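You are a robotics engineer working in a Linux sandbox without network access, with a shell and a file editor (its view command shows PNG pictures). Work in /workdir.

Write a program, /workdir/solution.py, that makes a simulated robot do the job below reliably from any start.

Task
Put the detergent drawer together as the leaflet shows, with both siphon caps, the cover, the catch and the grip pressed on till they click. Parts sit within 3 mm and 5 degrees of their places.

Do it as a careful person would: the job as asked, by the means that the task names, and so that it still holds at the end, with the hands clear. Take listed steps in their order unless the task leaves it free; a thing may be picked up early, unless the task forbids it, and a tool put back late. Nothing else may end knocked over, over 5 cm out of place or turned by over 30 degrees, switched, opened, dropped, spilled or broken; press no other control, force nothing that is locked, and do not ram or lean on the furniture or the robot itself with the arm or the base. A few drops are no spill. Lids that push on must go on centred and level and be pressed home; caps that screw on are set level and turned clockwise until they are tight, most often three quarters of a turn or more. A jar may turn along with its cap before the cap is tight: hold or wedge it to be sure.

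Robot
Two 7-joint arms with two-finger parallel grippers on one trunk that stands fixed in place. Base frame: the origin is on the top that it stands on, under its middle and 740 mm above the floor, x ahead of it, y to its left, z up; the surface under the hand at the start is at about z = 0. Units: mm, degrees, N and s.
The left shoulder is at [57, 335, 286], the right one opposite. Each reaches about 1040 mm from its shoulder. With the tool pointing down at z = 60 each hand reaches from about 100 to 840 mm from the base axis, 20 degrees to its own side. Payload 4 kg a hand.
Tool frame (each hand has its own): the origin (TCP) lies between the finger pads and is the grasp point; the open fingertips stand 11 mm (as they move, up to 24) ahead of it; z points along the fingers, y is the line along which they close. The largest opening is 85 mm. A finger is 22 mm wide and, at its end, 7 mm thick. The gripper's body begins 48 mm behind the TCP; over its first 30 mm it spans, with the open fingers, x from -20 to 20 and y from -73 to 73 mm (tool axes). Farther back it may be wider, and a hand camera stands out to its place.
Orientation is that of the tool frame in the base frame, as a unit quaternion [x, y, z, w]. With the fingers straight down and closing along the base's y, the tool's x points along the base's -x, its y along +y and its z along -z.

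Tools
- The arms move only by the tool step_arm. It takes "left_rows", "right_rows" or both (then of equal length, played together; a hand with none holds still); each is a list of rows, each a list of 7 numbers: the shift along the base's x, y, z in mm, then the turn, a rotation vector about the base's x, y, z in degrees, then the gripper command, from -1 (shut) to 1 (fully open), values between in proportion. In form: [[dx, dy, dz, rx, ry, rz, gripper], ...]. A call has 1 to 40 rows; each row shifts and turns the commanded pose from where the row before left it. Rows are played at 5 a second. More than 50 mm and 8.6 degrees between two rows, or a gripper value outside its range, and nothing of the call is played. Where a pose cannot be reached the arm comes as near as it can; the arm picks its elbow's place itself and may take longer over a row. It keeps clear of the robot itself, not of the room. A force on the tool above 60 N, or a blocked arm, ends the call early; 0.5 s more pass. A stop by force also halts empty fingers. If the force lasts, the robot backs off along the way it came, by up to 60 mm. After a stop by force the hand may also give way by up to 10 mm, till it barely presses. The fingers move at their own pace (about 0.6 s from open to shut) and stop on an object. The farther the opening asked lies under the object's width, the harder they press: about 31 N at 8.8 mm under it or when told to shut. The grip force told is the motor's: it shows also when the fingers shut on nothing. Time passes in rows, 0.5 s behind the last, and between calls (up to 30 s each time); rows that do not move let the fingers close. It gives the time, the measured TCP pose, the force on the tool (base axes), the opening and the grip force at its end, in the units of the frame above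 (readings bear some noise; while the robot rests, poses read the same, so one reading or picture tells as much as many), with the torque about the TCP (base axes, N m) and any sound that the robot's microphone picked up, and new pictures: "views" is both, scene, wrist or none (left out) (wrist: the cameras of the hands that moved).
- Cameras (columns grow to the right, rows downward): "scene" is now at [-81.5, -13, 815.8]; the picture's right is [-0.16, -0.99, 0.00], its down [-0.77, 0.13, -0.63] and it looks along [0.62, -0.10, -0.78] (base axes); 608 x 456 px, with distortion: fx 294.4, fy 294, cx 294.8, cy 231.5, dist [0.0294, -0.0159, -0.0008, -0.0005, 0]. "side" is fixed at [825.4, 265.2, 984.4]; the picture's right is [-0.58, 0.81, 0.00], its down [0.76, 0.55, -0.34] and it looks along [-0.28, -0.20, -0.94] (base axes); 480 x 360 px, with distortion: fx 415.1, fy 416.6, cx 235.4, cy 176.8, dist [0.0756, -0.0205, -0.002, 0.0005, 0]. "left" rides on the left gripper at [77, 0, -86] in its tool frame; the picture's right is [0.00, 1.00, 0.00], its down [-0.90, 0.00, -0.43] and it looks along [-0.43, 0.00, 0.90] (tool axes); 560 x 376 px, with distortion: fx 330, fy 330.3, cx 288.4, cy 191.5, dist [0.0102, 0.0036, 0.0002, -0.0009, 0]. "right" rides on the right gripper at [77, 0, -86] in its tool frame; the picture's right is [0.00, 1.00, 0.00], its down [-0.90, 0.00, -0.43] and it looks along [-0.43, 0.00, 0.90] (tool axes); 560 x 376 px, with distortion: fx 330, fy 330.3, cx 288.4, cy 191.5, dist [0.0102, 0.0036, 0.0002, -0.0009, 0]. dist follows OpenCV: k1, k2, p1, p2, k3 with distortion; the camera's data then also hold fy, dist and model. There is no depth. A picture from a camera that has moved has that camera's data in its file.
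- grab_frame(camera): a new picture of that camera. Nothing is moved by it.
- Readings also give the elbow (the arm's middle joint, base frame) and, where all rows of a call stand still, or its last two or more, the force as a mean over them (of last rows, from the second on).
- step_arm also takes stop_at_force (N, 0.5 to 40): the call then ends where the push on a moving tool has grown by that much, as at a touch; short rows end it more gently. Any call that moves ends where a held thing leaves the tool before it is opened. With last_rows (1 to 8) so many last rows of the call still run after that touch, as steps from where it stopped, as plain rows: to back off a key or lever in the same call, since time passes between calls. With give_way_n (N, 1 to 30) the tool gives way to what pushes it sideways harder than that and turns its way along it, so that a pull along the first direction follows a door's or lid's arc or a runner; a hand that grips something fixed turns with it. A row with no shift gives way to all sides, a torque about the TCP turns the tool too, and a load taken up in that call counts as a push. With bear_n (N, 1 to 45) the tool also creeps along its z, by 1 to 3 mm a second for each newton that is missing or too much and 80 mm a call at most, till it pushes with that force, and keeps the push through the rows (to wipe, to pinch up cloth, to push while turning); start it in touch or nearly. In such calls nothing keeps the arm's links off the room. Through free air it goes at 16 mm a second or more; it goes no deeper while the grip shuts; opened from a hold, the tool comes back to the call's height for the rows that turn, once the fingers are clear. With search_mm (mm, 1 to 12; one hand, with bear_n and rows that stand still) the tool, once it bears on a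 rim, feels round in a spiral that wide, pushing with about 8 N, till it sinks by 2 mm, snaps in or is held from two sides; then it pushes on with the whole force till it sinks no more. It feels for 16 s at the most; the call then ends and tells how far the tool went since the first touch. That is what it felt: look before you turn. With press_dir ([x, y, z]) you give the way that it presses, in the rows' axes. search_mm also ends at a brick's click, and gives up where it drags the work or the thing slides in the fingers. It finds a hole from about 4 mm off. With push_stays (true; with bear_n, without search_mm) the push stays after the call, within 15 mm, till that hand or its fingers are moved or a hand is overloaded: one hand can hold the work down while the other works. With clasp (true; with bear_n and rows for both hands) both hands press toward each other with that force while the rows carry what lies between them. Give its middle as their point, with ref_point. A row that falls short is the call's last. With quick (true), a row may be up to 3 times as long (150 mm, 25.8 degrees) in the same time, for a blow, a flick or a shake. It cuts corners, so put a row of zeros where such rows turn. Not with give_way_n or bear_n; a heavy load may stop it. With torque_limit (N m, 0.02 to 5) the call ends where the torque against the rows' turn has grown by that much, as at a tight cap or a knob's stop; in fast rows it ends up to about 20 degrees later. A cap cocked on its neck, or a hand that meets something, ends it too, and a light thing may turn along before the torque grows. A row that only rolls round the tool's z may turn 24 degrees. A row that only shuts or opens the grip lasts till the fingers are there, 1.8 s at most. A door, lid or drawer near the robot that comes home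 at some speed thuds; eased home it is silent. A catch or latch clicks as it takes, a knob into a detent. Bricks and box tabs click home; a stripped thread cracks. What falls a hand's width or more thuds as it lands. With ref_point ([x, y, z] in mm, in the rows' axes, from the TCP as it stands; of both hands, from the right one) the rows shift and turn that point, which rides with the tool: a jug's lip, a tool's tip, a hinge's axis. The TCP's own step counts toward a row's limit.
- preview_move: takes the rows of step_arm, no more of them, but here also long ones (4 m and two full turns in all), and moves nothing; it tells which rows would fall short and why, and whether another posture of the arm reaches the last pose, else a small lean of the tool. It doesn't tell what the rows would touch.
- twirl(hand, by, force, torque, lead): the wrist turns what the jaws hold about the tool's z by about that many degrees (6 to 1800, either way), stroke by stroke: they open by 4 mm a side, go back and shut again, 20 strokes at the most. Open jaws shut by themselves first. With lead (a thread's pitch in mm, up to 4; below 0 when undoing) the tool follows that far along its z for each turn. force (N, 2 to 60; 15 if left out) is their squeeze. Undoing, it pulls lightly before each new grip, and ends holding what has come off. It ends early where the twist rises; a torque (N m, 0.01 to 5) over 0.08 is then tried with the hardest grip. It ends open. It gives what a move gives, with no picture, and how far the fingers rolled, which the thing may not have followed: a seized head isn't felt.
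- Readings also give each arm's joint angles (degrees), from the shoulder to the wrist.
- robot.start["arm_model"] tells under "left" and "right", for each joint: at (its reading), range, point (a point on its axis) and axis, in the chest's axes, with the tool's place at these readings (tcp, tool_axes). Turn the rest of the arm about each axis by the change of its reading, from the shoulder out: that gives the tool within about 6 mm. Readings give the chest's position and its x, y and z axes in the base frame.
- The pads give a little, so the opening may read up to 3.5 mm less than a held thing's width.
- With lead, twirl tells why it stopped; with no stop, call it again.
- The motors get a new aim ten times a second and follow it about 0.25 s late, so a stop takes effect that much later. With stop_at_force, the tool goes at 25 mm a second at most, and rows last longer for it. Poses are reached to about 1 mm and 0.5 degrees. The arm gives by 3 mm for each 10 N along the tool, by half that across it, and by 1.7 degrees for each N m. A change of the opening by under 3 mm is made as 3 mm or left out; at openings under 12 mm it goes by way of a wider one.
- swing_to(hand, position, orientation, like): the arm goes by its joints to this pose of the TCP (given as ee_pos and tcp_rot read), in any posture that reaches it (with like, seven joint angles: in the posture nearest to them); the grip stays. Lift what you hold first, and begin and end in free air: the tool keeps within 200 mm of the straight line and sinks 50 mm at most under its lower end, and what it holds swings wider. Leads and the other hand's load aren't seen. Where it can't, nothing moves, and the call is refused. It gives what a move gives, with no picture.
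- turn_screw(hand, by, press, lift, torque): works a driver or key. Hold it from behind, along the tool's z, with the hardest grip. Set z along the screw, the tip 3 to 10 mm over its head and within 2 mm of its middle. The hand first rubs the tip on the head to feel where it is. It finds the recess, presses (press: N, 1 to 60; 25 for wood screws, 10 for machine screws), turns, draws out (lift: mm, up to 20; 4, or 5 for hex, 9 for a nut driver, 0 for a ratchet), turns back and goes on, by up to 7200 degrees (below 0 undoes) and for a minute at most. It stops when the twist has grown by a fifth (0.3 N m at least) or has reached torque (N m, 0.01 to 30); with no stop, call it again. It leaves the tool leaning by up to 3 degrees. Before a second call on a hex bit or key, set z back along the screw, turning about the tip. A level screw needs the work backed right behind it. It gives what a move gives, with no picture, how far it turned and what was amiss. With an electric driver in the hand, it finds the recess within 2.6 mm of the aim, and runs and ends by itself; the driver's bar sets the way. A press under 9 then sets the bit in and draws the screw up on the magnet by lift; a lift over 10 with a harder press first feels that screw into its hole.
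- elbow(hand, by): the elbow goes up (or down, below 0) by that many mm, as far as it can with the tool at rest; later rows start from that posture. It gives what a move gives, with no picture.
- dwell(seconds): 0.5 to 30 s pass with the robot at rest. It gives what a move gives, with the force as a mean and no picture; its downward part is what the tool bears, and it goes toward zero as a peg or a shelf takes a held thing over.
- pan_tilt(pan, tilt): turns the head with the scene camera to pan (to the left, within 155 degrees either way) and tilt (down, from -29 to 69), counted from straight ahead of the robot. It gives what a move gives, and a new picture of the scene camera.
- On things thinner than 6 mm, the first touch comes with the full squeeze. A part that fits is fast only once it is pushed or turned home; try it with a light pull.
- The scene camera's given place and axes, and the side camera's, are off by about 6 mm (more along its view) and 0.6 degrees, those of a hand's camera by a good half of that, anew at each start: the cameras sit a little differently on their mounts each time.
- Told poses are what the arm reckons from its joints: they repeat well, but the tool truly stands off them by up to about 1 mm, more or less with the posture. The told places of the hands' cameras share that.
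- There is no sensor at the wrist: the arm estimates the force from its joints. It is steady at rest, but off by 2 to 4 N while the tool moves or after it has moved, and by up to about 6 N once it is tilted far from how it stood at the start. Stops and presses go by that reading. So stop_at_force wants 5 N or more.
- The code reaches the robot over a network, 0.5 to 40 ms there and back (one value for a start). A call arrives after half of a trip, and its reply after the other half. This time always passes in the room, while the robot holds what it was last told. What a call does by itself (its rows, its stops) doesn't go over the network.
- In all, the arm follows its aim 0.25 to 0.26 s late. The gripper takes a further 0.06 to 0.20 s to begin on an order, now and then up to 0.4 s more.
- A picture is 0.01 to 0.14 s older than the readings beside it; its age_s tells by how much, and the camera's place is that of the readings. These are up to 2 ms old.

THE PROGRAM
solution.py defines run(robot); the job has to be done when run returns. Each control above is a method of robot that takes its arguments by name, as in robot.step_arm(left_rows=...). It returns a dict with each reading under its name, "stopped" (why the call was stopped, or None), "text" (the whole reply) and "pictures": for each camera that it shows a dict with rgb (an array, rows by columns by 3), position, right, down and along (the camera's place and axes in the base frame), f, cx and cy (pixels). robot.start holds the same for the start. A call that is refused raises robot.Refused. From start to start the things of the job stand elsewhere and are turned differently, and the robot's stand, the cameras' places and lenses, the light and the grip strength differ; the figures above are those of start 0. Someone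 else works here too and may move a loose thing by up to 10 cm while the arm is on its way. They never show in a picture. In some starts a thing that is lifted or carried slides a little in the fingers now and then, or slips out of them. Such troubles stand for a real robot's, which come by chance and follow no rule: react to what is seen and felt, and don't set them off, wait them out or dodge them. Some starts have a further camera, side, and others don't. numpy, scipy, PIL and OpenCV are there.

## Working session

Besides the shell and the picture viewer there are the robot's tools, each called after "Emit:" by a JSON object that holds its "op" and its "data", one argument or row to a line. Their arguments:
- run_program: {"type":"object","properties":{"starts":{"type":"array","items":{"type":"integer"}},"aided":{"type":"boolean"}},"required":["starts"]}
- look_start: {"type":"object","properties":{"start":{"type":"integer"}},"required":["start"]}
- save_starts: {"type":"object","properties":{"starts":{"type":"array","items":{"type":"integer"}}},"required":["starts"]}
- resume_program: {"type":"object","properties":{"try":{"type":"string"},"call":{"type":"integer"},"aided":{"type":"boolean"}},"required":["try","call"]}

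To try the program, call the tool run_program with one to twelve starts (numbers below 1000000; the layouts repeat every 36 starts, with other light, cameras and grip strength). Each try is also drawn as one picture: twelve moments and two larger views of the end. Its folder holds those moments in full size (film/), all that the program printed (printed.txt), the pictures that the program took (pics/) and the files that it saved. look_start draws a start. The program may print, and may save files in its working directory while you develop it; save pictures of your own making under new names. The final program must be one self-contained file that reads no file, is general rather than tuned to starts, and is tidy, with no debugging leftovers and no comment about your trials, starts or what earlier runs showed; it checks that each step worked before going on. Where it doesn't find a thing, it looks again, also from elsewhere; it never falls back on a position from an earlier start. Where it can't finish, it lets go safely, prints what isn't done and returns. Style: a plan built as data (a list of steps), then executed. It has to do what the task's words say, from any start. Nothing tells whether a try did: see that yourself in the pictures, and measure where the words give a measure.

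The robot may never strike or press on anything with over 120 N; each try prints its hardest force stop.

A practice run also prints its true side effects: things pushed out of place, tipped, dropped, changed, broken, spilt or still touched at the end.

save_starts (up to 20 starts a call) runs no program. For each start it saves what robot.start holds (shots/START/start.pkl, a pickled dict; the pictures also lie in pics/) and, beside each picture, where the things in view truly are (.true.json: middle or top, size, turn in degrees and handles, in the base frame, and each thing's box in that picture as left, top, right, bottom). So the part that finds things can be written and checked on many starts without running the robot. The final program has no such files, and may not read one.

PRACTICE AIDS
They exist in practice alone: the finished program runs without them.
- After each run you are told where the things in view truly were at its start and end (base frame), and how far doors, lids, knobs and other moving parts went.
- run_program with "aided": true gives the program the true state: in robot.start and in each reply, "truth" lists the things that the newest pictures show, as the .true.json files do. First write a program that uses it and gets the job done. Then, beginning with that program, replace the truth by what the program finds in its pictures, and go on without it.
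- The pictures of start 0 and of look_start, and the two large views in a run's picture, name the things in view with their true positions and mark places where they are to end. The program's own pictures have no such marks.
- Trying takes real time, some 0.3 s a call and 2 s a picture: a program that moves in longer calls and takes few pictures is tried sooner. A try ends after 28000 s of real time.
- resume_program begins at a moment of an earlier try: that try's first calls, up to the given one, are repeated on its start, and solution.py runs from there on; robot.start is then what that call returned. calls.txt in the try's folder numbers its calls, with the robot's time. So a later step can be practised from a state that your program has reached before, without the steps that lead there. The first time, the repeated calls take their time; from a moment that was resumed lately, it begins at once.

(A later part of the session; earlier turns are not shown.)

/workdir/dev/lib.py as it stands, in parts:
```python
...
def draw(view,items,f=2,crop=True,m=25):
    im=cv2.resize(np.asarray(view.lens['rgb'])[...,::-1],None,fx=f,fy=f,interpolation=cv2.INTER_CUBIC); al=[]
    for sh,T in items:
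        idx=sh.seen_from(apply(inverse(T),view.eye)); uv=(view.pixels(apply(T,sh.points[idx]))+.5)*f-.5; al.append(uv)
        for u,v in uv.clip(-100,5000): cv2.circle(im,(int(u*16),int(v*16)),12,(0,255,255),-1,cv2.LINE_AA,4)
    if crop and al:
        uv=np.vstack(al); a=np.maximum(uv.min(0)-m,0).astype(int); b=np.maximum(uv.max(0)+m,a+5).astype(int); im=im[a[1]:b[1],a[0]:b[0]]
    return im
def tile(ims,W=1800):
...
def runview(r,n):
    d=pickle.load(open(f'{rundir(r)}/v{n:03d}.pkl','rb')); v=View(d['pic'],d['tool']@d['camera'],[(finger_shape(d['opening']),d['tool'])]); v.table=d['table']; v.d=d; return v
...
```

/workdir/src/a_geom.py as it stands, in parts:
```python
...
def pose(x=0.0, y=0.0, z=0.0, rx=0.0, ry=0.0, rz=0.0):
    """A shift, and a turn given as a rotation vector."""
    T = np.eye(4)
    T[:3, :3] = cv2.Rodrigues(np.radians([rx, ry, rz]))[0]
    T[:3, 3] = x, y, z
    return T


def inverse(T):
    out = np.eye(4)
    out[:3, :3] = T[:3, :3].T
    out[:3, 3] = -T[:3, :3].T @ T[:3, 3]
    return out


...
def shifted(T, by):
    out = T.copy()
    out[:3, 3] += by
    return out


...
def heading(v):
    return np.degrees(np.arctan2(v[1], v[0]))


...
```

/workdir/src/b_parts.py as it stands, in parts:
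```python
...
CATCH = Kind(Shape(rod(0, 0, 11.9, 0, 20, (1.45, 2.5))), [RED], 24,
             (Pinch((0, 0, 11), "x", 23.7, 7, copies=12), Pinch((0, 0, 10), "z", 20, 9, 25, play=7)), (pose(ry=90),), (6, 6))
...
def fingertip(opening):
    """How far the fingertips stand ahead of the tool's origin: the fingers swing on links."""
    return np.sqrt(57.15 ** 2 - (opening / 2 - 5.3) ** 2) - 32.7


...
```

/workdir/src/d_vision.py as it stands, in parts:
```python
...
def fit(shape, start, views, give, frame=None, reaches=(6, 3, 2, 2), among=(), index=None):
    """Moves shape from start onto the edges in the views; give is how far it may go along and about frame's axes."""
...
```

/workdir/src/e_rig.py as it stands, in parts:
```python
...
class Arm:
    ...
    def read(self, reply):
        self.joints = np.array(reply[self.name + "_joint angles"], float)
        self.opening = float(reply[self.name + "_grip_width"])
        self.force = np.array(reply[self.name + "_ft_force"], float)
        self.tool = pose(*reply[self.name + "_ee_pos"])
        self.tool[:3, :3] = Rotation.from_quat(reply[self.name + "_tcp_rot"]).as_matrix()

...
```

```bash
cd /workdir && cat src/d_vision.py
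```

```text
# ---------------------------------------------------------------- seeing

def camera_pose(picture):
    T = pose(*picture["position"])
    T[:3, :3] = Rotation.from_matrix(np.stack([picture["right"], picture["down"], picture["along"]], 1)).as_matrix()
    return T


class View:
    """A picture, its camera's pose, and the shapes (with their poses) that ride along in it: the fingers, then their load."""

    def __init__(self, picture, camera, own=()):
        self.lens, self.pose, self.own = picture, camera, own
        self.eye = self.pose[:3, 3]
        rgb = np.asarray(picture["rgb"], np.float32)
        self.size = np.array(rgb.shape[1::-1])
        self.image = cv2.GaussianBlur(255 * (rgb / 255) ** 0.7, (0, 0), 0.7)
        self.earlier, self.likenesses = [], {}
        self.grain = max(np.percentile(norm(self.image[1:] - self.image[:-1]), 40), 0.8)
        rgb = cv2.GaussianBlur(rgb, (0, 0), 0.8)
        self.light, self.clipped = np.log(rgb + 8), rgb > 245
        self.tint = self.light[..., ::2] - self.light[..., 1:2]
        self.table = np.zeros(2, np.float32)
        self.open = np.ones(rgb.shape[:2], np.float32)
        self.open = self.past(own)

    def past(self, among):
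        """The part of the picture that these shapes, at their poses, leave open."""
        mask = np.ones_like(self.open)
        for shape, T in among:
            for solid in shape.solids:
                corners = self.pixels(apply(T, solid.corners)).clip(-2000, 2000)
                cv2.fillConvexPoly(mask, cv2.convexHull(corners.astype(np.int32)), 0)
        return self.open * cv2.erode(mask, np.ones((5, 5)))

    def pixels(self, points):
        x, y, z = np.moveaxis((points - self.eye) @ self.pose[:3, :3], -1, 0)
        z = np.maximum(z, 0.25 * np.hypot(x, y) + 1e-6)
        x, y = x / z, y / z
        k1, k2, p1, p2 = self.lens["dist"][:4]
        r = np.minimum(x * x + y * y, 2.5)
        bulge = 1 + k1 * r + k2 * r * r
        return np.stack([self.lens["f"] * (x * bulge + 2 * p1 * x * y + p2 * (r + 2 * x * x)) + self.lens["cx"],
                         self.lens["fy"] * (y * bulge + 2 * p2 * x * y + p1 * (r + 2 * y * y)) + self.lens["cy"]], -1)

    def sample(self, layer, points):
        """A layer of the picture at a grid of points; zero outside the picture."""
        return cv2.remap(layer, np.atleast_3d(self.pixels(points)).astype(np.float32), None, cv2.INTER_LINEAR)

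    def shows(self, points):
        return self.sample(self.open, np.reshape(points, (1, -1, 3)))[0] > 0.9

    def tint_near(self, colour):
        """The pixels' tints less the table's, an overexposed channel being taken as bright as that colour would make it."""
        wanted = np.float32(np.insert(self.table + colour, 1, 0))
        excess = self.light - wanted
        light = self.light + self.clipped * np.minimum(excess.max(-1, keepdims=True) - excess, 0.35)
        return np.where(self.clipped.all(-1, keepdims=True), np.float32(WHITE), light[..., ::2] - light[..., 1:2] - self.table)

    def likeness(self, colours):
        """How much each pixel is of one of these colours, from 0 to 1."""
        for red, blue in set(colours) - set(self.likenesses):
            tint = self.tint_near((red, blue))
            along, across = (tint @ np.float32(axis) / (red * red + blue * blue) for axis in ((red, blue), (-blue, red)))
            self.likenesses[red, blue] = np.minimum(np.minimum(along - 0.35, 1.8 - along) / 0.25, (0.45 - abs(across)) / 0.15).clip(0, 1)
        return np.max([self.likenesses[colour] for colour in colours], 0)

    def edge_field(self):
        """For each pixel the nearby edge, as a vector of twice its normal's angle; only edges that the earlier images share."""
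        fields = []
        for image in (self.image, *self.earlier):
            gx, gy = (cv2.Sobel(image, -1, *order) / 8 for order in ((1, 0), (0, 1)))
            size = np.hypot(norm(gx), norm(gy))
            weight = (size > 0.8 * cv2.dilate(size, np.ones((3, 3)))) * self.open / (size ** 2 + 40)
            fields.append(cv2.GaussianBlur(np.dstack([(gx * gx - gy * gy).sum(-1) * weight, (2 * gx * gy).sum(-1) * weight]), (0, 0), 1.2))
        return np.where((norm(fields[0]) < norm(fields[-1]))[..., None], fields[0], fields[-1])

    def bare(self):
        """How much each pixel is of the table's colour, from 0 to 1."""
        return np.clip(2.5 - norm(self.tint_near((0, 0))) / 0.035, 0, 1).astype(np.float32)


def commonest_tint(view, points, expected=None):
    tints = view.sample(view.tint, points[None])[0][view.shows(points)]
    if expected is not None:
        tints = np.vstack([tints[norm(tints - expected) < 0.17], expected])
    counts, *bins = np.histogram2d(*tints.T, [np.arange(-0.6, 0.8, 0.01)] * 2)
    counts = ndimage.gaussian_filter(counts, 1.5)
    peak = [b[i] for b, i in zip(bins, np.unravel_index(counts.argmax(), counts.shape))]
    return np.median(tints[norm(tints - peak) < 0.05], 0)


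@dataclass
class Fit:
    """A pose, the share of the expected edges that show, their length in pixels, and that of the plain ones among them.

    Of the edges that hold the pose along the frame's x, and of those along its y, the lesser share is weakest.
    """
    pose: np.ndarray
    support: float
    length: float
    evidence: float = 0.0
    weakest: float = 0.0

    @property
    def score(self):
        return (self.support - 0.45) * self.length


def hidden(among, eye, points, margin=0.0):
    """Which points the shapes in among, at their poses, hide from eye."""
    mask = np.zeros(len(points), bool)
    for shape, T in among:
        mask |= shape.hides(apply(inverse(T), eye), apply(inverse(T), points), margin)
    return mask


def edges_near(shape, T, view, reach, among, index=None):
    """For the edge points that view should show: the nearest edge in the picture, its offset and weight."""
    if index is None:
        index = shape.seen_from(apply(inverse(T), view.eye))
        index = index[~hidden([*among, *view.own], view.eye, apply(T, shape.points[index]), 0.8)]
    at = view.pixels(apply(T, shape.points[index]))
    inside = ((at > 5) & (at < view.size - 6)).all(1)
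    index, at = index[inside], at[inside]
    if not len(index):
        return None
    step = view.pixels(apply(T, shape.points[index] + shape.steps[index])) - at
    along = unit(step)
    across = along[:, ::-1] * (-1, 1)
    offsets = np.arange(-reach - 1, reach + 1.01, 0.5)
    lines = at[:, None] + offsets[:, None] * across[:, None]
    profiles = np.mean([[cv2.remap(image, (lines + a * along[:, None]).astype(np.float32), None, cv2.INTER_CUBIC,
                                   borderMode=cv2.BORDER_REPLICATE) for image in (view.image, *view.earlier)] for a in (-1.5, 0, 1.5)], 0)
    slope = 1 / np.mean(1 / (norm(profiles[:, :, 2:] - profiles[:, :, :-2]) + 0.01), 0)
    before, here, after, offsets = slope[:, :-2], slope[:, 1:-1], slope[:, 2:], offsets[2:-2]
    peaks = np.where((here >= before) & (here > after), here * np.exp(-(offsets / reach) ** 2), 0)
    best = np.arange(len(index)), peaks.argmax(1)
    offset = offsets[best[1]] + 0.25 * (before[best] - after[best]) / np.minimum(before[best] - 2 * here[best] + after[best], -1e-6)
    strength = np.where(peaks[best] > 0, here[best], 0)
    washed_out = profiles[0, :, 2 * reach:2 * reach + 5].mean(-1).min(1) > 243
    return dict(view=view, points=shape.points[index], found=at + offset.clip(-reach, reach)[:, None] * across, across=across,
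                length=norm(step) * np.where(washed_out, 0.2, 1), clear=np.clip(strength / view.grain / 2 - 1, 0, 1),
                strong=np.clip(strength / 25, 0, 1))


def fit(shape, start, views, give, frame=None, reaches=(6, 3, 2, 2), among=(), index=None):
    """Moves shape from start onto the edges in the views; give is how far it may go along and about frame's axes."""
    frame = pose(*apply(start, shape.middle)) if frame is None else frame
    local, move, give = inverse(frame) @ start, np.zeros(6), np.asarray(give, float)

    def misfit(move, edges):
        T = frame @ pose(*move) @ local
        return np.concatenate([((e["view"].pixels(apply(T, e["points"])) - e["found"]) * e["across"]).sum(1) for e in edges])

    for reach in reaches:
        edges = [e for view in views if (e := edges_near(shape, frame @ pose(*move) @ local, view, reach, among, index))]
        if not edges:
            return Fit(start, 0.0, 0.0)
        length, clear, strong = (np.concatenate([e[key] for e in edges]) for key in ("length", "clear", "strong"))
        trust = length * clear * strong / max(length.sum(), 100) * 400 / reach
        for _ in range(4):
            error = misfit(move, edges)
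            J = np.stack([misfit(move + 0.01 * step, edges) - error for step in np.eye(6)], 1) * 100
            weight = trust / (1 + (error / (0.25 * reach)) ** 2)
            move = move - np.linalg.solve(J.T @ (J * weight[:, None]) + np.diag(give ** -2), J.T @ (error * weight) + move / give ** 2)
    agree = clear * np.clip(2 - abs(misfit(move, edges)) / 0.6, 0, 1)
    holding = length[:, None] * unit(J[:, :2]) ** 2
    return Fit(frame @ pose(*move) @ local, agree @ length / length.sum(), length.sum(), (agree * np.sqrt(strong)) @ length,
               min(agree @ holding / (holding.sum(0) + 10)))


def in_batches(function, items, size=100):
    return np.concatenate([function(items[k:k + size]) for k in range(0, len(items), size)])


def fit_widely(shape, start, view, give, frame, ranges, among=()):
    """The fit near start, unless one of the moves that ranges span (along and about frame's axes) leads to a clearly better one."""
    index = shape.seen_from(apply(inverse(start), view.eye))
    at = view.pixels(apply(start, shape.points[index]))
    index = index[((at > -30) & (at < view.size + 30)).all(1)]
    if not len(index):
        return Fit(start, 0.0, 0.0)
    index = index[::len(index) // 250 + 1]
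    points = apply(start, shape.points[index])
    step = view.pixels(apply(start, shape.points[index] + shape.steps[index])) - view.pixels(points)
    normals = np.c_[step[:, 1] ** 2 - step[:, 0] ** 2, -2 * step[:, 0] * step[:, 1]] / (norm(step)[:, None] + 1e-6)
    moves = np.array(list(itertools.product(*ranges)), float)
    field = view.edge_field() * view.past(among)[..., None]

    def score(moves):
        turned = apply(inverse(frame), points) @ Rotation.from_rotvec(moves[:, 3:], degrees=True).as_matrix().transpose(0, 2, 1)
        return (view.sample(field, apply(frame, turned + moves[:, None, :3])) * normals).sum((1, 2))

    scores = in_batches(score, moves)
    peaks = np.flatnonzero(scores == ndimage.maximum_filter(scores.reshape([len(r) for r in ranges]), 5).ravel())
    starts = [frame @ pose(*moves[k]) @ inverse(frame) @ start for k in peaks[np.argsort(-scores[peaks])[:4]]]
    fits = [fit(shape, T, [view], give, frame, (3, 2, 2), among) for T in (start, *starts)]
    away = [norm(apply(f.pose, shape.corners) - apply(start, shape.corners)).max() for f in fits]
    return max(zip(fits, away), key=lambda pair: pair[0].evidence / max(pair[0].length, fits[0].length, 1) - 0.06 * np.sqrt(pair[1]))[0]


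def fit_body(shape, guess, view, among):
    """The fit of the drawer's body on the table near guess.

    One edge of a thin wall is easily taken for the other, so the fit hops on by a wall's thickness while that helps;
    and as the long walls fit anywhere along their length, a doubtful fit is sought farther that way.
    """
    start, give, fits = pose(*guess[:2, 3], rz=heading(guess[:, 0])), (3, 3, 1.5, 0.4, 0.4, 2), []
    for along in (np.arange(-12, 12.1, 1), np.arange(-48, 48.1, 1.5)):
        moves = along, np.arange(-12, 12.1, 1), (0, 2), [0], [0], np.arange(-4.5, 4.6, 0.75)
        fits.append(fit_widely(shape, start, view, give, start @ pose(z=25), moves, among))
        for _ in range(3):
            hops = [fit(shape, fits[-1].pose @ pose(*hop), [view], give, reaches=(5, 3, 2, 2), among=among)
                    for hop in 3 * np.r_[np.eye(3), -np.eye(3)]]
            before, fits[-1] = fits[-1], max([fits[-1], *hops], key=lambda f: f.support + f.weakest)
            if fits[-1].weakest > 0.85 or fits[-1].weakest < before.weakest + 0.03:
                break
        if fits[0].weakest > 0.78 or not fits[0].length:
            break
    return fits[-1] if fits[-1].weakest > fits[0].weakest + 0.1 else fits[0]


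def calibrate(picture, opening):
    """The pose of a hand's camera in the tool's frame, from where it sees its own fingers."""
    view, fingers = View(picture, NOMINAL_CAMERA), finger_shape(opening)
    marks = np.flatnonzero(fingers.marked)
    slope = np.hypot(*[norm(cv2.Sobel(view.image, -1, *order)) for order in ((1, 0), (0, 1))])
    slope = cv2.GaussianBlur(slope.clip(0, 150), (0, 0), 1)
    shifts = np.array(list(itertools.product(np.arange(-8, 8.1, 0.5), np.arange(-8, 8.1, 0.5), np.arange(-15, 15.1, 1.5))))
    shifts = shifts @ view.pose[:3, :3].T
    seen = in_batches(lambda some: view.sample(slope, fingers.points[marks] + some[:, None]).mean(1), shifts)
    found = fit(fingers, pose(*shifts[seen.argmax()]), [view], (5, 5, 5, 0.3, 0.3, 0.3), view.pose, (3, 2, 2), index=marks)
    return inverse(found.pose) @ view.pose


def outline_template(shape, T, level, eyes, cell):
    """What the outlines seen from all eyes enclose of the plane at height level (above 0), and a rim round it (below 0)."""
    corners = apply(T, shape.corners)
    corners[:, :2] -= apply(T, shape.middle)[:2]
    outlines = [corners[:, :2] + (level - corners[:, 2:]) * (eye[:2] - corners[:, :2]) / (eye[2] - corners[:, 2:]) for eye in eyes]
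    half = int((min(abs(o).max() for o in outlines) + 10) / cell) + 1
    inside = np.ones((2 * half + 1,) * 2, np.float32)
    for outline in outlines:
        inside *= cv2.fillConvexPoly(inside * 0, cv2.convexHull(((outline / cell + half) * 16).astype(np.int32)), 1, cv2.LINE_8, 4)
    rim = cv2.dilate(inside, np.ones((3, 3)), iterations=int(7 / cell)) - inside
    return inside / inside.sum() - rim / rim.sum()


def outline_matches(kind, rest, views, centre, extent, yaws, count=1, among=(), bounds=()):
    """The poses of that rest, within extent of centre, whose outline best fits the kind's colour in all views."""
    near = extent < 40
    level = kind.level or min(apply(rest, kind.shape.middle)[2], apply(rest, kind.shape.corners)[:, 2].mean())
    cell = (1.0 if near else 2.0) * (1 if kind.shape.radius < 60 else 2)
    steps = np.arange(-int((extent + kind.shape.radius + 15) / cell), int((extent + kind.shape.radius + 15) / cell) + 1) * cell
    grid = np.stack(np.broadcast_arrays(steps + centre[0], steps[:, None] + centre[1], level), -1)
    seen = np.array([view.sample(view.past(among), grid) > 0.9 for view in views])
    like = np.array([view.sample(view.likeness(kind.colours), grid) for view in views])
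    inland = np.min([offset - grid @ side for side, offset in bounds] + [np.full(grid.shape[:2], np.inf)], 0)
    hull = np.where(seen.any(0) & (inland > 30), np.where(seen, like, 1).min(0), 0.3).astype(np.float32)
    eyes = [view.eye - (*centre[:2], 0) for view in views if near and view.shows((*centre[:2], level))[0]] or [np.array([0, 0, 1e5])]
    turned = [pose(rz=yaw) @ rest for yaw in yaws]
    scores = np.array([cv2.filter2D(hull, -1, outline_template(kind.shape, T, level, eyes, cell), borderType=cv2.BORDER_REPLICATE)
                       for T in turned])
    best = np.where((norm(grid[..., :2] - centre[:2]) <= extent) & (inland > 65), scores.max(0), -1)
    matches = []
    for _ in range(count):
        at = np.unravel_index(best.argmax(), best.shape)
        if best[at] > 0.25:
            T = turned[scores[:, at[0], at[1]].argmax()]
            matches.append(shifted(T, (*(grid[at] - apply(T, kind.shape.middle))[:2], 0)))
        best[norm(grid - grid[at]) < 0.6 * kind.shape.radius] = -1
    return matches


def colour_share(kind, T, views):
    """How much of the thing's middle has its colour, where the views show it."""
    inner = apply(T, (kind.shape.points + kind.shape.middle) / 2)
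    like = np.concatenate([view.sample(view.likeness(kind.colours), inner[None])[0][view.shows(inner)] for view in views])
    return like.mean() if len(like) else 0.0


def spun(T, shape, degrees):
    """T turned about the upright through the shape's middle."""
    middle = pose(*apply(T, shape.middle))
    return middle @ pose(rz=degrees) @ inverse(middle) @ T


def rated(shape, found, views, among):
    """A fit to several views, judged by each on its own, as the cameras' poses are a little off."""
    if len(views) < 2:
        return found
    each = [fit(shape, found.pose, [view], (2, 2, 1, 0.3, 0.3, 0.5), reaches=(3, 2), among=among) for view in views]
    length = sum(f.length for f in each)
    return Fit(found.pose, sum(f.support * f.length for f in each) / max(length, 1), length)


def settle(kind, guess, views, among=()):
    """The fit of a thing that rests near guess."""
    shape = kind.shape
    views = [view for view in views if view.shows(apply(guess, shape.points)).mean() > 0.25]
    if not views:
        return Fit(guess, 0.0, 0.0)
    spin = 0 if kind.turns > 2 and abs(guess[2, 2]) > 0.9 else 12
    if kind is LEAFLET:
        starts = [fit_against_table(shape, guess, views)]
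    else:
        starts = outline_matches(kind, guess, views, apply(guess, shape.middle), 16, range(-spin, spin + 1, 3)) + [guess]
    give = 8, 8, 1 if shape.radius > 50 else 0.2, 0.3, 0.3, spin + 0.1
    found = max((fit(shape, T, views, give, among=among) for T in starts), key=lambda f: f.score)
    found = rated(shape, found, views, among)
    return found if colour_share(kind, found.pose, views) > max(0.2, 1.15 - found.support) else Fit(guess, 0.0, 0.0)


def search(kind, rests, views, centre, extent, among, bounds):
    """All fits of a kind of thing that rests within extent of centre."""
    fits = []
    for rest in rests:
        upright = abs(rest[2, 2]) > 0.9
        yaws = [0] if upright and kind.turns > 2 else range(0, 180, 10)
        for T in outline_matches(kind, rest, views, centre, extent, yaws, 4, among, bounds):
            guesses = [spun(T, kind.shape, turn) for turn in ((0,) if upright and kind.turns > 1 else (0, 180))]
            if kind is LEAFLET:    # it leans back from the work
                guesses = [max(guesses, key=lambda guess: guess[:3, 1] @ (guess[:3, 3] - centre))]
            fits.append(max((settle(kind, guess, views, among) for guess in guesses), key=lambda f: f.support))
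    return fits


def coloured_cells(kind, views, cells, among):
    """For each of a grid of points, how surely all views that see it show the kind's colour there."""
    likes, shown = [], []
    for view in views:
        like = view.likeness(kind.colours)
        if kind.colours == [GREY]:
            step = np.subtract(GREY, WHITE)
            like = like * ((cv2.GaussianBlur(view.tint_near(GREY), (0, 0), 1) - WHITE) @ step / (step @ step) * 2.5 - 0.75).clip(0, 1)
        likes.append(view.sample(cv2.morphologyEx(np.float32(like), cv2.MORPH_CLOSE, np.ones((5, 5))), cells))
        shown.append(view.sample(view.open, cells) > 0.9)
    likes, shown = np.array(likes), np.array(shown)
    likely = (likes * shown > 0.3).sum(0) > 1
    for view, seen in zip(views, shown) if likely.any() else ():
        seen[likely] &= ~in_batches(functools.partial(hidden, among, view.eye, margin=0.5), cells[likely], 10000)
    return np.where(shown, likes, 1).min(0) * likely * (shown.sum(0) > 1)


def search_tumbled(kind, views, centre, among, guesses):
    """Fits of a thing that may lie anyhow near centre, in or against others: a swarm of poses climbs into its colour."""
    shape, cell, size, random = kind.shape, 2.5, (128, 128, 54), np.random.default_rng(0)
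    corner = np.r_[centre[:2] - 160, -5]
    cells = corner + cell * np.moveaxis(np.indices(size), 0, -1)
    matter = coloured_cells(kind, views, cells.reshape(-1, size[2], 3), among).reshape(size) * (cells[..., 2] >= 0)
    if matter.sum() < 5:
        return []
    rim = random.permutation(len(shape.points))[:80]
    outward = unit(shape.faces[rim].sum(1))
    points = np.vstack([shape.points[rim] - 1.5 * outward, shape.filling[0][:80], shape.points[rim] + 4 * outward]) - shape.middle
    weights = np.repeat((1, 1, -1.5), 80)

    def score(poses):
        at = (points @ Rotation.from_quat(poses[:, 3:]).as_matrix().transpose(0, 2, 1) + poses[:, None, :3] - corner) / cell
        return ndimage.map_coordinates(matter, np.moveaxis(at, -1, 0), order=1) @ weights

    swarm = np.c_[random.choice(cells.reshape(-1, 3), 6000, p=matter.ravel() / matter.sum()), unit(random.normal(size=(6000, 4)))]
    scores = in_batches(score, swarm, 500)
    for stride in np.geomspace(1, 0.15, 48):
        moved = swarm + stride * random.normal(size=swarm.shape) * np.repeat((4, 0.1), (3, 4)) * (random.random(swarm.shape) < 0.5)
        better = in_batches(score, moved, 500)
        swarm[better > scores], scores = moved[better > scores], np.maximum(better, scores)
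        best = np.argsort(-scores)[:int(0.9 * len(scores))]
        swarm, scores = swarm[best], scores[best]
    starts = [pose(*p[:3], *Rotation.from_quat(p[3:]).as_rotvec(degrees=True)) @ pose(*-shape.middle) for p in swarm[:20]]
    fits = [fit(shape, T, views, (4, 4, 4, 8, 8, 8), reaches=(6, 4, 3, 2), among=among) for T in (*starts, *guesses)]
    fits = [f for f in fits if score(np.r_[apply(f.pose, shape.middle), Rotation.from_matrix(f.pose[:3, :3]).as_quat()][None])[0] > 0.5 * scores[0]]
    return [rated(shape, f, views, among) for f in sorted(fits, key=lambda f: -f.score)[:3]]


def fit_against_table(shape, start, views):
    """Fits only the outline that a large thing has against the table, whatever is printed on it."""
    outlines = [copy.copy(view) for view in views]
    for view in outlines:
        view.image = np.dstack([cv2.GaussianBlur(cv2.medianBlur(view.bare(), 5), (0, 0), 1) * 100] * 3)
    return fit(shape, start, outlines, (40, 40, 1, 0.3, 0.3, 10), reaches=(40, 20, 10, 5)).pose


def has_socket(kind, T, view, among):
    """Whether the underside of a part at T shows a socket, darker than its rim; None if that cannot be told."""
    circle, socket = np.array([about_z(a)[:, 0] for a in range(0, 360, 15)]), np.r_[kind.socket, 0]
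    points = apply(T, [circle * size for size in (0.25 * socket, 0.5 * socket, 0.75 * socket, (socket + kind.shape.high) / 2)])
    if angle(view.eye - T[:3, 3], -T[:3, 2]) > 62 or view.shows(points).mean() < 0.9 or hidden(among, view.eye, points[1]).any():
        return None
    light = view.sample(view.image, points).sum(-1)
    darkness = 1 - np.percentile(light[:3], 10) / np.median(light[3])
    note("hole", darkness)  #DBG
    return None if 0.15 < darkness < 0.27 else darkness > 0.2
```

```bash
cd /workdir && cat src/b_parts.py src/i_plan.py; cat dev/lib.py; cat dev/drop4.py
```

```text
# ---------------------------------------------------------------- the parts and the gripper

# Colours as (log red / green, log blue / green), less those of the table top.
WHITE, GREY, BLUE = (-0.10, -0.23), (-0.13, -0.16), (-0.50, 0.28)
RED, TEAL, BROWN = (0.85, -0.28), (-0.85, -0.21), (0.11, -0.39)


@dataclass
class Pinch:
    """A place on a part where the fingers can close along an axis, reaching depth beyond it.

    So many copies of it stand round z, the fingers may be set off sideways from it by up to play, and each pad has
    to touch more than area.
    """
    point: tuple
    axis: str
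    width: float
    depth: float
    cost: float = 0.0
    copies: int = 1
    play: float = 0.0
    area: float = 12.0


@dataclass(eq=False)
class Kind:
    """A kind of thing.  Its frame is at the middle of its underside, z up as it sits in the drawer.

    It looks the same after each of so many turns about z, may also lie in the tipped poses, may have a socket
    of these half widths in its underside, is given a berth by the arms, and is searched for by its outline at
    the height level (else at about its middle).
    """
    shape: Shape
    colours: list
    turns: int
    pinches: tuple = ()
    tipped: tuple = ()
    socket: tuple = None
    berth: float = 0.0
    level: float = None
    rests: list = field(init=False)

    def __post_init__(self):
        self.rests = [self.grounded(T) for T in (np.eye(4), *self.tipped)]

    def grounded(self, T):
        """T lowered till the thing touches the table."""
        return raised(T, -apply(T, self.shape.corners)[:, 2].min())


@dataclass(eq=False)
class Thing:
    """A thing's last known pose.

    It may be astray from there, have tumbled in among others, or have its socket at the other end; misses counts
    how often it has had to be looked for since it was last gripped.
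    """
    name: str
    kind: Kind
    pose: np.ndarray = None
    astray: bool = False
    tumbled: bool = False
    socket_seen: bool = False
    misses: int = 0

    @property
    def middle(self):
        return apply(self.pose, self.kind.shape.middle)


def body_shape():
    walls = [block(-120, 120, 61.5, 64.8, 0, 50), block(-120, 120, -64.8, -61.5, 0, 50),
             block(-120, -117, -61.5, 61.5, 0, 50), block(117, 120, -61.5, 61.5, 0, 50),
             block(-117, 117, -1.5, 1.5, 0, 50), block(-3, 3, 1.5, 61.5, 0, 50), block(-117, 117, -61.5, 61.5, 0, 4)]
    rail = [block(120, 124.7, -10, 10, 0, 50), block(124.7, 128.3, -20, 20, 0, 50, top=(0.8, 2.5))]
    posts = [rod(x, 31.5, 5, 0, height, (1, 1)) for x, height in ((-88, 36), (-32, 36), (60, 52))] + [rod(60, 31.5, 9, 0, 40)]
    ribs = [block(x + 2.5 * side, x + 6.3 * side, y, y + 6, 0, 46) for x in (-70, 45) for side in (-1, 1) for y in (-61.5, -7.5)]
    return Shape(*walls, *rail, *posts, *ribs, spacing=4)


def joined(whole, part, T):
    """The kind of thing that comes of fitting a part to a whole, at pose T in its frame."""
    shape = Shape(*whole.shape.solids, *[solid.moved(T) for solid in part.shape.solids], spacing=4)
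    return Kind(shape, whole.colours + part.colours, 1, level=25)


def plate(colour):
    shape = Shape(block(-2, 2, -29.4, 29.4, 0, 44), block(-2, 2, -14, 14, 44, 66))
    pinches = Pinch((0, 0, 58), "y", 28, 7), Pinch((0, 0, 58), "x", 4, 7, 15), Pinch((0, 0, 58), "y", 28, 2.2, 15, play=11, area=7)
    return Kind(shape, [colour], 2, pinches, (pose(ry=90),))


BODY = Kind(body_shape(), [WHITE], 1)
STAND = Kind(Shape(block(-50, 50, -40, 40, 0, 18)), [BROWN, BLUE, GREY], 2)
COMB, FLAP = plate(GREY), plate(BLUE)
CAP = Kind(Shape(rod(0, 0, 9, 0, 39, (1.2, 2))), [BLUE], 24,
           (Pinch((0, 0, 26), "x", 18, 7, copies=12), Pinch((0, 0, 19.5), "z", 39, 7, 25, play=7)), (pose(ry=90),), (6, 6))
COVER = Kind(Shape(block(-59, 59, -32, 32, 4.5, 7.5), block(-56, 56, -29, 29, 0, 4.5), block(-22, 22, -5, 5, 7.5, 26, 2)), [TEAL], 2,
             (Pinch((0, 0, 18), "y", 10, 7), Pinch((0, 0, 18), "x", 44, 7, 12)))
CATCH = Kind(Shape(rod(0, 0, 11.9, 0, 20, (1.45, 2.5))), [RED], 24,
             (Pinch((0, 0, 11), "x", 23.7, 7, copies=12), Pinch((0, 0, 10), "z", 20, 9, 25, play=7)), (pose(ry=90),), (6, 6))
PANEL = Kind(Shape(block(-7, 7, -78, 78, 0, 70, 2), block(-4, 4, -15, 15, 70, 80), block(-15, -7, 12, 26, 0, 50),
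                   block(-15, -7, -26, -12, 0, 50), block(-15, -7, -26, 26, 50, 55), spacing=3), [WHITE], 1,
             (Pinch((0, 0, 66), "x", 14, 9), Pinch((0, 0, 75), "y", 30, 6, 20, play=8), Pinch((-11, 0, 42), "y", 52, 4, 10)),
             (pose(ry=90), pose(ry=-90)))
GRIP = Kind(Shape(block(-10, 10, -40, 40, 0, 16)), [GREY], 2,
            (Pinch((0, 0, 9), "x", 20, 6), Pinch((0, 0, 9), "y", 80, 6, 30)), (pose(ry=90),), (4.5, 15.5))
LEAFLET = Kind(Shape(block(-210, 210, 0, 2, 0, 300, frame=pose(y=-96.5, z=1, rx=-28)), block(-208, 208, -90, 96, 0, 3), spacing=8),
               [WHITE], 1, berth=8, level=2)
TRUNK = Kind(Shape(rod(0, 0, 50, 0, 38), block(-38, 38, -38, 38, 38, 80, 12), block(-125, 70, -28, 28, 80, 100),
                   block(-115, 10, -22, 22, 100, 720), block(-150, 0, -80, 80, 720, 900), spacing=99), [WHITE], 1, berth=4)
COLUMN = Kind(Shape(rod(0, 0, 50, 0, 340), spacing=99), [WHITE], 1, berth=12)

NOMINAL_CAMERA = pose(77, 0, -85.35, -19.97, -19.97, 88.34)


def fingertip(opening):
    """How far the fingertips stand ahead of the tool's origin: the fingers swing on links."""
    return np.sqrt(57.15 ** 2 - (opening / 2 - 5.3) ** 2) - 32.7


def finger_shape(opening):
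    """The fingers as the hand's camera sees them, with the clear edges of the pads as marks."""
    inner, tip = opening / 2, fingertip(opening) + 1
    outer = inner + 6.6
    lines = np.array([[(11, outer, -36), (11, outer, -5)], [(11, inner + 1.5, -37.6), (11, outer, -37.6)],
                      [(11, inner + 1.5, -3.7), (11, outer - 1, -3.7)], [(-11, inner, -36), (-11, inner, -5)],
                      [(-7, inner, 0), (7, inner, 0)]]) + (0, 0, tip)
    lines = np.vstack([lines, lines * (1, -1, 1)])
    marks = np.concatenate([lines, np.broadcast_to(unit(NOMINAL_CAMERA[:3, 3]), lines.shape)], 1)
    solids = []
    for side in (-1, 1):
        solids += [block(-11, 11, side * inner, side * outer, tip - 38, tip),
                   block(-9, 9, side * outer, side * (inner + 15), tip - 40, tip - 8),
                   block(-14, 14, side * (inner + 2), side * (inner + 32), tip - 70, tip - 43),
                   block(-17, 17, side * max(inner - 8, 6), side * 70, -75, tip - 62)]
    return Shape(*solids, marks=marks)


def between_fingers(opening, closed):
    """Points, as balls without size, that fill the space which the pads close on."""
    return np.array([(x, y, fingertip(closed) - z, 0) for x in (-11, -5.5, 0, 5.5, 11)
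                     for y in np.linspace(-opening / 2, opening / 2, int(opening / 2.5)) for z in (0, 7, 14)])


def gripper_balls(opening, closed):
    """Balls (x, y, z, radius) that fill the hand, its fingers opened to opening and as long as when closed."""
    half, tip = opening / 2, fingertip(closed)
    side = [(x, half + 3.3, tip - z, 3.3) for x in (-8, -2.7, 2.7, 8) for z in (3, 9, 15, 22, 30)]
    side += [(x, half + 8, tip - z, 7) for x in (-4, 4) for z in (15, 25, 35)]
    side += [(x, half + 16, tip - 50, 15) for x in (-5, 5)] + [(0, half / 2 + 32, -45, 20), (0, 52, -62, 22), (0, 20, -68, 24)]
    side += [(60, 28, -163, 28), (11, half, tip, 0), (-11, half, tip, 0), (11, half + 6.6, tip, 0), (-11, half + 6.6, tip, 0)]
    middle = [(0, 0, -85, 40), (0, 0, -120, 48), (0, 0, -165, 50), (80, 0, -106, 25), (93, 0, -106, 25), (50, 0, -125, 22),
              (-42, 0, -109, 27)]
    return np.vstack([side, np.array(side) * (1, -1, 1, 1), middle])


# ---------------------------------------------------------------- the plan

# What stands on the table, and in which of its rests; each is looked for among the ones before it.
THINGS = [("leaflet", LEAFLET, 0), ("body", BODY, 0), ("stand", STAND, 0), ("liquid flap", FLAP, 0), ("powder comb", COMB, 0),
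          ("softener cover", COVER, 0), ("front panel", PANEL, 0), ("release catch", CATCH, 0), ("first siphon cap", CAP, 1),
          ("second siphon cap", CAP, 1), ("grip", GRIP, 0)]

# The leaflet's steps, in its order.
PLAN = [
    (Job.survey, THINGS),
    (Job.mount, "powder comb", Seat(pose(-70, -31.5, 4), mouth=46, loose=6)),
    (Job.mount, "liquid flap", Seat(pose(45, -31.5, 4), mouth=46, loose=6)),
    (Job.mount, "first siphon cap", Seat(pose(-88, 31.5, 4), mouth=32, loose=16, click=True)),
    (Job.mount, "second siphon cap", Seat(pose(-32, 31.5, 4), mouth=32, loose=16, click=True)),
    (Job.mount, "softener cover", Seat(pose(-60, 31.5, 45.5), mouth=4.5, loose=1, click=True)),
    (Job.mount, "release catch", Seat(pose(60, 31.5, 40), mouth=12, loose=3, click=True)),
    (Job.mount, "front panel", Seat(pose(135.5, 0, 1), mouth=49, loose=1, overhangs=True)),
    (Job.mount, "grip", Seat(pose(135.5, 0, 71), mouth=10, loose=3, click=True)),
    (Job.clear_hands,),
]


def run(robot):
    job = Job(robot)
    for number, (skill, *arguments) in enumerate(PLAN):
        try:
            skill(job, *arguments)
        except Failed as failure:
            left = [step[1] for step in PLAN[number:] if step[0] is Job.mount]
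            print(f"Stopped, as {failure}.  Not fitted: {', '.join(left) or 'nothing'}.")
            job.clear_hands()
            return
import glob,pickle,json,time,sys
for _f in sorted(glob.glob('/workdir/src/*.py')): exec(compile(open(_f).read(),_f,'exec'))
np.set_printoptions(precision=2,suppress=True,linewidth=200)
def draw(view,items,f=2,crop=True,m=25):
    im=cv2.resize(np.asarray(view.lens['rgb'])[...,::-1],None,fx=f,fy=f,interpolation=cv2.INTER_CUBIC); al=[]
    for sh,T in items:
        idx=sh.seen_from(apply(inverse(T),view.eye)); uv=(view.pixels(apply(T,sh.points[idx]))+.5)*f-.5; al.append(uv)
        for u,v in uv.clip(-100,5000): cv2.circle(im,(int(u*16),int(v*16)),12,(0,255,255),-1,cv2.LINE_AA,4)
    if crop and al:
        uv=np.vstack(al); a=np.maximum(uv.min(0)-m,0).astype(int); b=np.maximum(uv.max(0)+m,a+5).astype(int); im=im[a[1]:b[1],a[0]:b[0]]
    return im
def tile(ims,W=1800):
    rows=[];cur=[];w=0
    for im in ims:
        if not im.size: continue
        if w+im.shape[1]>W and cur: rows.append(cur);cur=[];w=0
        cur.append(im[:,:W]);w+=cur[-1].shape[1]
    rows.append(cur); out=[]
    for r in rows:
        H=max(i.shape[0] for i in r); R=np.zeros((H,W,3),'u1'); x=0
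        for i in r: R[:i.shape[0],x:x+i.shape[1]]=i; x+=i.shape[1]
        out.append(R)
    return np.vstack(out)
NAMES={'detergent drawer body':(BODY,4),'drawer front panel':(PANEL,-4),'drawer grip':(GRIP,0),'liquid flap':(FLAP,0),'powder comb':(COMB,0),'release catch':(CATCH,0),'siphon cap':(CAP,0),'slotted drying stand':(STAND,0),'softener cover':(COVER,0),'detergent drawer leaflet':(LEAFLET,0)}
def true_pose(t):
    k,dx=NAMES[t['name']]; T=pose(*t['centre'],rz=t['yaw'])
    if k is CAP: return k,T@pose(ry=90)@pose(z=-19.5)
    return k,T@pose(-dx,0,-t['size'][2]/2)
def truth(s):
    th={}
    for f in sorted(glob.glob(f'/workdir/shots/{s}/pics/*.true.json')):
        for t in json.load(open(f))['things']:
            if t['name'] in NAMES: th[(t['name'],tuple(t['centre']))]=(t['name'],*true_pose(t))
    return list(th.values())
def start(s): return pickle.load(open(f'/workdir/shots/{s}/start.pkl','rb'))
STARTS=[i for i in range(36) if i!=26]
GRID=np.stack(np.meshgrid(np.arange(150,800,10),np.arange(-150,350,10),[0]),-1).reshape(-1,3).astype(float)
def handview(pic,M,w,table=None):
    v=View(pic,M,[(finger_shape(w),camera_pose(pic)@inverse(NOMINAL_CAMERA))]); v.table=commonest_tint(v,GRID) if table is None else table; return v
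def loadpic(r,n):
    p=json.load(open(f'/workdir/runs/{r}/pics/{n}.json')); p['rgb']=cv2.imread(f'/workdir/runs/{r}/pics/{n}.png')[...,::-1].copy(); return p
def note(*a): print(*a)
def record(*a): pass
def overlay(*a): pass
def trace(*a): pass
def rundir(r): return (lambda a:glob.glob(f'/workdir/runs/{int(a[0]):03d}_start'+(a[1] if a[1:] else '*'))[0])(str(r).split('.'))
def runview(r,n):
    d=pickle.load(open(f'{rundir(r)}/v{n:03d}.pkl','rb')); v=View(d['pic'],d['tool']@d['camera'],[(finger_shape(d['opening']),d['tool'])]); v.table=d['table']; v.d=d; return v
class R: pass
def runjob(r):
    o=R(); d=rundir(r); s=int(d.split('start')[1]); o.start=start(s%36); o.start['pictures']={c:loadpic(d.split('/')[-1],'000_'+c) for c in('left','right','scene')}; return Job(o),s
def tell(*a): pass
_take = Job.take
def _slipping(self, thing, move):
    _take(self, thing, move)
    if 'rng' not in _D:
        _D['rng'] = np.random.default_rng(int(abs(self.rig.robot.start['left_joint angles'][0]) * 10 + abs(self.body.pose[0, 3])))
        names = [s[1] for s in PLAN[1:-1]]
        _D['drop'] = ['release catch'] * 3 + ['first siphon cap', 'grip', 'grip']
    rng, arm = _D['rng'], move.arm
    if thing.name not in _D['drop']: return
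    _D['drop'].remove(thing.name)
    way = self.way(arm, move.leave.up)
    qs = np.vstack([np.linspace(a, b, 6)[1:] for a, b in zip([arm.joints] + way[:-1], way)])
    n = 0
        p = apply(inverse(self.body.pose), arm.chain.forward(q)[0][:3, 3])
        if abs(p[0]) < 160 and abs(p[1]) < 100: break
        n = k
    k = rng.integers(0, n + 1)
    for q in way[:k // 5] + [qs[k]]: self.rig.swing(arm, q)
    note('DROP', thing.name, thing.middle)
    arm.hold = None; thing.astray = True
    self.rig.set_fingers(arm, min(arm.opening + 8, 85))
    self.rig.call('dwell', seconds=1)
    raise Failed(f"the {thing.name} was dropped for a test")
Job.take = _slipping
PLAN[:] = [PLAN[k] for k in (0, 3, 6, 7, 8, 9)]
_relocate, _resting, _tumbled = Job.relocate, Job.find_resting, Job.find_tumbled
def _hard(self, thing):
    if thing.kind is CAP and not _D.get('hard'):
        _D['hard'] = calls = [0]
        def tumbled(self, t, c):
            calls.append(0)
            note('forced search', len(calls), c)
            if len(calls) < 4: return None
            Job.find_resting = _resting
            return _tumbled(self, t, c)
        Job.find_resting, Job.find_tumbled = lambda *a: None, tumbled
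    try: _relocate(self, thing)
    finally: Job.find_resting, Job.find_tumbled = _resting, _tumbled
Job.relocate = _hard
```

```bash
cd /workdir && grep -n "in hand\|TRUE\|MOVE\|gripped\|DROP" runs/029_start70/log.txt | sed -n 1,200p | cut -c1-200 | grep -n -i -B1 -A8 "release" | sed -n 1,90p; cat dev/dbg.py | head -80
```

```text
19-70:[160 305s] in hand 0.91 220 17.7 [0.33 0.   0.27] [ 0.02 -0.2  -0.  ]
20:80:[173 330s] MOVE release catch left 0 0 23.7 37.7 False True [331.62 495.86  38.93]
21-84:[182 349s] gripped 23.9 23.7 [-0.31  0.53  0.04] [-0.5  1.   1.4]
22:85:[186 352s]    TRUE 42 release catch tool [-1.05  0.58  0.26] world [-0.62 -1.02 -0.26] tilt 0 0 down [ 0. -0.  1.]
23:86:[188 356s] DROP release catch [362.28 325.45 122.9 ]
24:105:[220 421s]    TRUE release catch [357.0, 326.0, 14.0] 28 101.0
25:107:[220 421s] MOVE release catch left 12 26 24.25 38.25 True False [424.26 424.26   0.  ]
26-108:[226 460s] gripped 23.9 24.25 [ 0.7  -0.04 -0.33] [-0.8  1.5  0. ]
27:109:[229 462s]    TRUE 49 release catch tool [-0.22 -0.17 -1.  ] world [0.07 0.43 0.95] tilt 28 27 down [ 0.02 -0.21  0.98]
28:112:[232 467s]    TRUE 50 release catch tool [ 0.01 -0.25 -0.82] world [0.27 0.32 0.75] tilt 30 27 down [ 0.02 -0.21  0.98]
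29:113:[233 470s] DROP release catch [413.75 401.54  85.39]
30:119:[242 482s] MOVE release catch left 0 0 23.7 37.7 False True [332.82 496.61  38.86]
31:135:[262 513s] MOVE release catch left 0 0 23.7 37.7 False True [332.76 496.45  38.94]
32:151:[281 550s] MOVE release catch left 0 0 23.7 37.7 False True [332.53 496.39  38.94]
33:167:[300 595s] MOVE release catch left 0 0 23.7 37.7 False True [332.64 496.52  39.03]
34:172:[304 611s] MOVE release catch left 37 52 23.7 37.7 False False [432.92 489.97  11.86]
35-175:[312 641s] gripped 22.3 23.7 [-0.66  0.24 -0.17] [-0.3  0.8  0.2]
36:176:[316 644s]    TRUE 70 release catch tool [-1.39  0.27  2.68] world [-2.74 -0.26 -1.28] tilt 180 180 down [0.61 0.   0.79]
37:177:[318 653s] DROP release catch [420.04 493.61  86.25]
38:186:[332 673s] MOVE release catch left 45 45 23.7 37.7 False True [332.64 496.52  39.03]
39-189:[343 692s] gripped 23.2 23.7 [-0.71 -0.2  -0.2 ] [-0.2  1.5  0.4]
40:190:[347 695s]    TRUE 75 release catch tool [-0.13 -0.15 -0.06] world [-0.09  0.18 -0.05] tilt 91 90 down [-0.71 -0.    0.71]
41:191:[356 707s]    TRUE 76 release catch tool [-0.83  0.45 -0.62] world [0.45 0.14 1.02] tilt 1 0 down [ 0.7  -0.01  0.71]
42-192:[356 707s] in hand 0.98 177 23.2 [-3.32 -0.    4.75] [ 0.   0.2 -0. ]
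43:196:[359 710s]    TRUE 77 release catch tool [-0.14 -0.08 -1.17] world [-0.49  0.55  0.92] tilt 0 0 down [0.71 0.   0.71]
44-197:[359 710s] in hand 0.89 177 23.2 [-3.53  0.01  5.05] [-0.01  0.09  0.  ]


import pickle, time, traceback
np.set_printoptions(precision=2, suppress=True, linewidth=220)
_D = dict(calls=0, pics=0, clock=0, n=0, views=[])
def note(*a):
    with open('log.txt', 'a') as f:
        print(f"[{_D['calls']} {_D['clock']:.0f}s]", *[round(float(x), 2) if isinstance(x, (float, np.floating)) else x for x in a], file=f)
def trace(tool, reply):
    _D['calls'] += 1; _D['clock'] = reply['clock']
    st = reply['stopped']
    if reply.get('heard') or (st and 'changed by as much' not in str(st)): note('  >>', tool, st, reply.get('heard'))
def record(view, arm):
    view.number = _D['pics']; _D['pics'] += 1
    if view.number > 1: _D['calls'] += 1
    pickle.dump(dict(pic=view.lens, camera=arm.camera, table=arm.table, opening=arm.opening, arm=arm.name, tool=arm.tool, truth=_D.get('truth'), taken=arm.hold and arm.hold.taken, held=arm.hold and arm.hold.settled, load=arm.hold and arm.hold.thing.name), open(f'v{view.number:03d}.pkl', 'wb'))
    if arm.hold and _D.get('truth'):
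        th = arm.hold.thing; c = apply(arm.tool @ arm.hold.taken, th.kind.shape.middle)
        t = min(_D['truth'], key=lambda t: norm(np.subtract(t.get('centre', (9e3, 0, 0)), c)))
        note('   TRUE', view.number, t['name'], 'tool', (np.array(t['centre']) - c) @ arm.tool[:3, :3], 'world', np.array(t['centre']) - c, 'tilt', t['tilt'], round(angle((arm.tool @ arm.hold.taken)[:3, 2], (0, 0, 1))), 'down', -arm.tool[2, :3])
def tell(thing, target, room):
    pickle.dump(dict(name=thing.name, pose=thing.pose, target=target, things=[(t.name, t.pose) for t in room.things], last=_D['pics']), open(f"tumbled{_D['pics']:03d}.pkl", 'wb'))
    for t in _D.get('truth') or []:
        if thing.name.split()[-1] in t['name'] and 'centre' in t: note('   TRUE', t['name'], t['centre'], t['tilt'], t['yaw'])
class Spy:
    def __init__(self, robot): self._r = robot
    def __getattr__(self, n): return getattr(self._r, n)
    def grab_frame(self, **k):
        r = self._r.grab_frame(**k); t = r.get('truth'); _D['truth'] = t['things'] if isinstance(t, dict) else t; return r
def overlay(views, items, room=None):
    for view in views:
        f = 2; im = cv2.resize(np.asarray(view.lens['rgb'])[..., ::-1], None, fx=f, fy=f, interpolation=cv2.INTER_CUBIC)
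        for sh, T in items:
            idx = sh.seen_from(apply(inverse(T), view.eye))
            if len(idx):
                for u, v in ((view.pixels(apply(T, sh.points[idx])) + .5) * f - .5).clip(-100, 5000): cv2.circle(im, (int(u * 16), int(v * 16)), 14, (0, 255, 255), -1, cv2.LINE_AA, 4)
        cv2.putText(im, str(view.number), (10, 40), 0, 1.3, (0, 0, 255), 3)
        cv2.imwrite(f'o{view.number:03d}.jpg', im, [1, 88])
    note('  (view', *[v.number for v in views], ')')
    if room is not None: pickle.dump((room.from_clutter.astype('f2'), [(t.name, t.pose) for t in room.things], room.walls), open('room.pkl', 'wb'))
_run = run
def run(robot):
    t = time.process_time()
    try: _run(Spy(robot))
    except Exception: note(traceback.format_exc()); raise
    finally: note('END cpu', time.process_time() - t, 'pics', _D['pics'])
```

```bash
cd /workdir && cat > dev/t41.py <<'E'
exec(open('/workdir/dev/lib.py').read())
ims=[]
for r,n in (('29.70',76),('29.70',77),('29.67',83),('29.67',89)):
    v=runview(r,n); d=v.d; p=runview(r,n-1)
    T=d['tool']@d['taken']
    v.earlier=[p.image]
    pinch=np.array([0,0,fingertip(d['opening'])-8]); down=heading(-d['tool'][2,[2,0]])
    f=fit(CATCH.shape,T,[v],(0.25,0.1,0.6,0.15,0.3,0.15),d['tool']@pose(*pinch,ry=down),(3,2,2))
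    print(r,n,round(f.support,2),int(f.length),round(f.evidence),(inverse(d['tool'])@f.pose)[:3,3]-d['taken'][:3,3], 'down',down)
    im=draw(v,[(CATCH.shape,T)],5,m=60); ims.append(im)
    im2=cv2.resize(np.asarray(v.lens['rgb'])[...,::-1],None,fx=5,fy=5,interpolation=cv2.INTER_CUBIC)
    T2=shifted(T,d['tool'][:3,:3]@(-3.4,0,4.9)); ims.append(draw(v,[(CATCH.shape,T2)],5,m=60))
cv2.imwrite('/workdir/pics/a.png',tile(ims,1900))
E
python dev/t41.py
```

```text
29.70 76 0.63 185 117 [ 0.34 -0.    0.29] down 44.77043195188345
29.70 77 0.6 185 107 [ 0.27 -0.    0.32] down 45.16733693664045
29.67 83 0.64 191 116 [-0.19  0.02 -0.13] down 29.380585247678912
29.67 89 0.54 119 62 [-0.47 -0.01 -0.32] down 52.252941435136535
```

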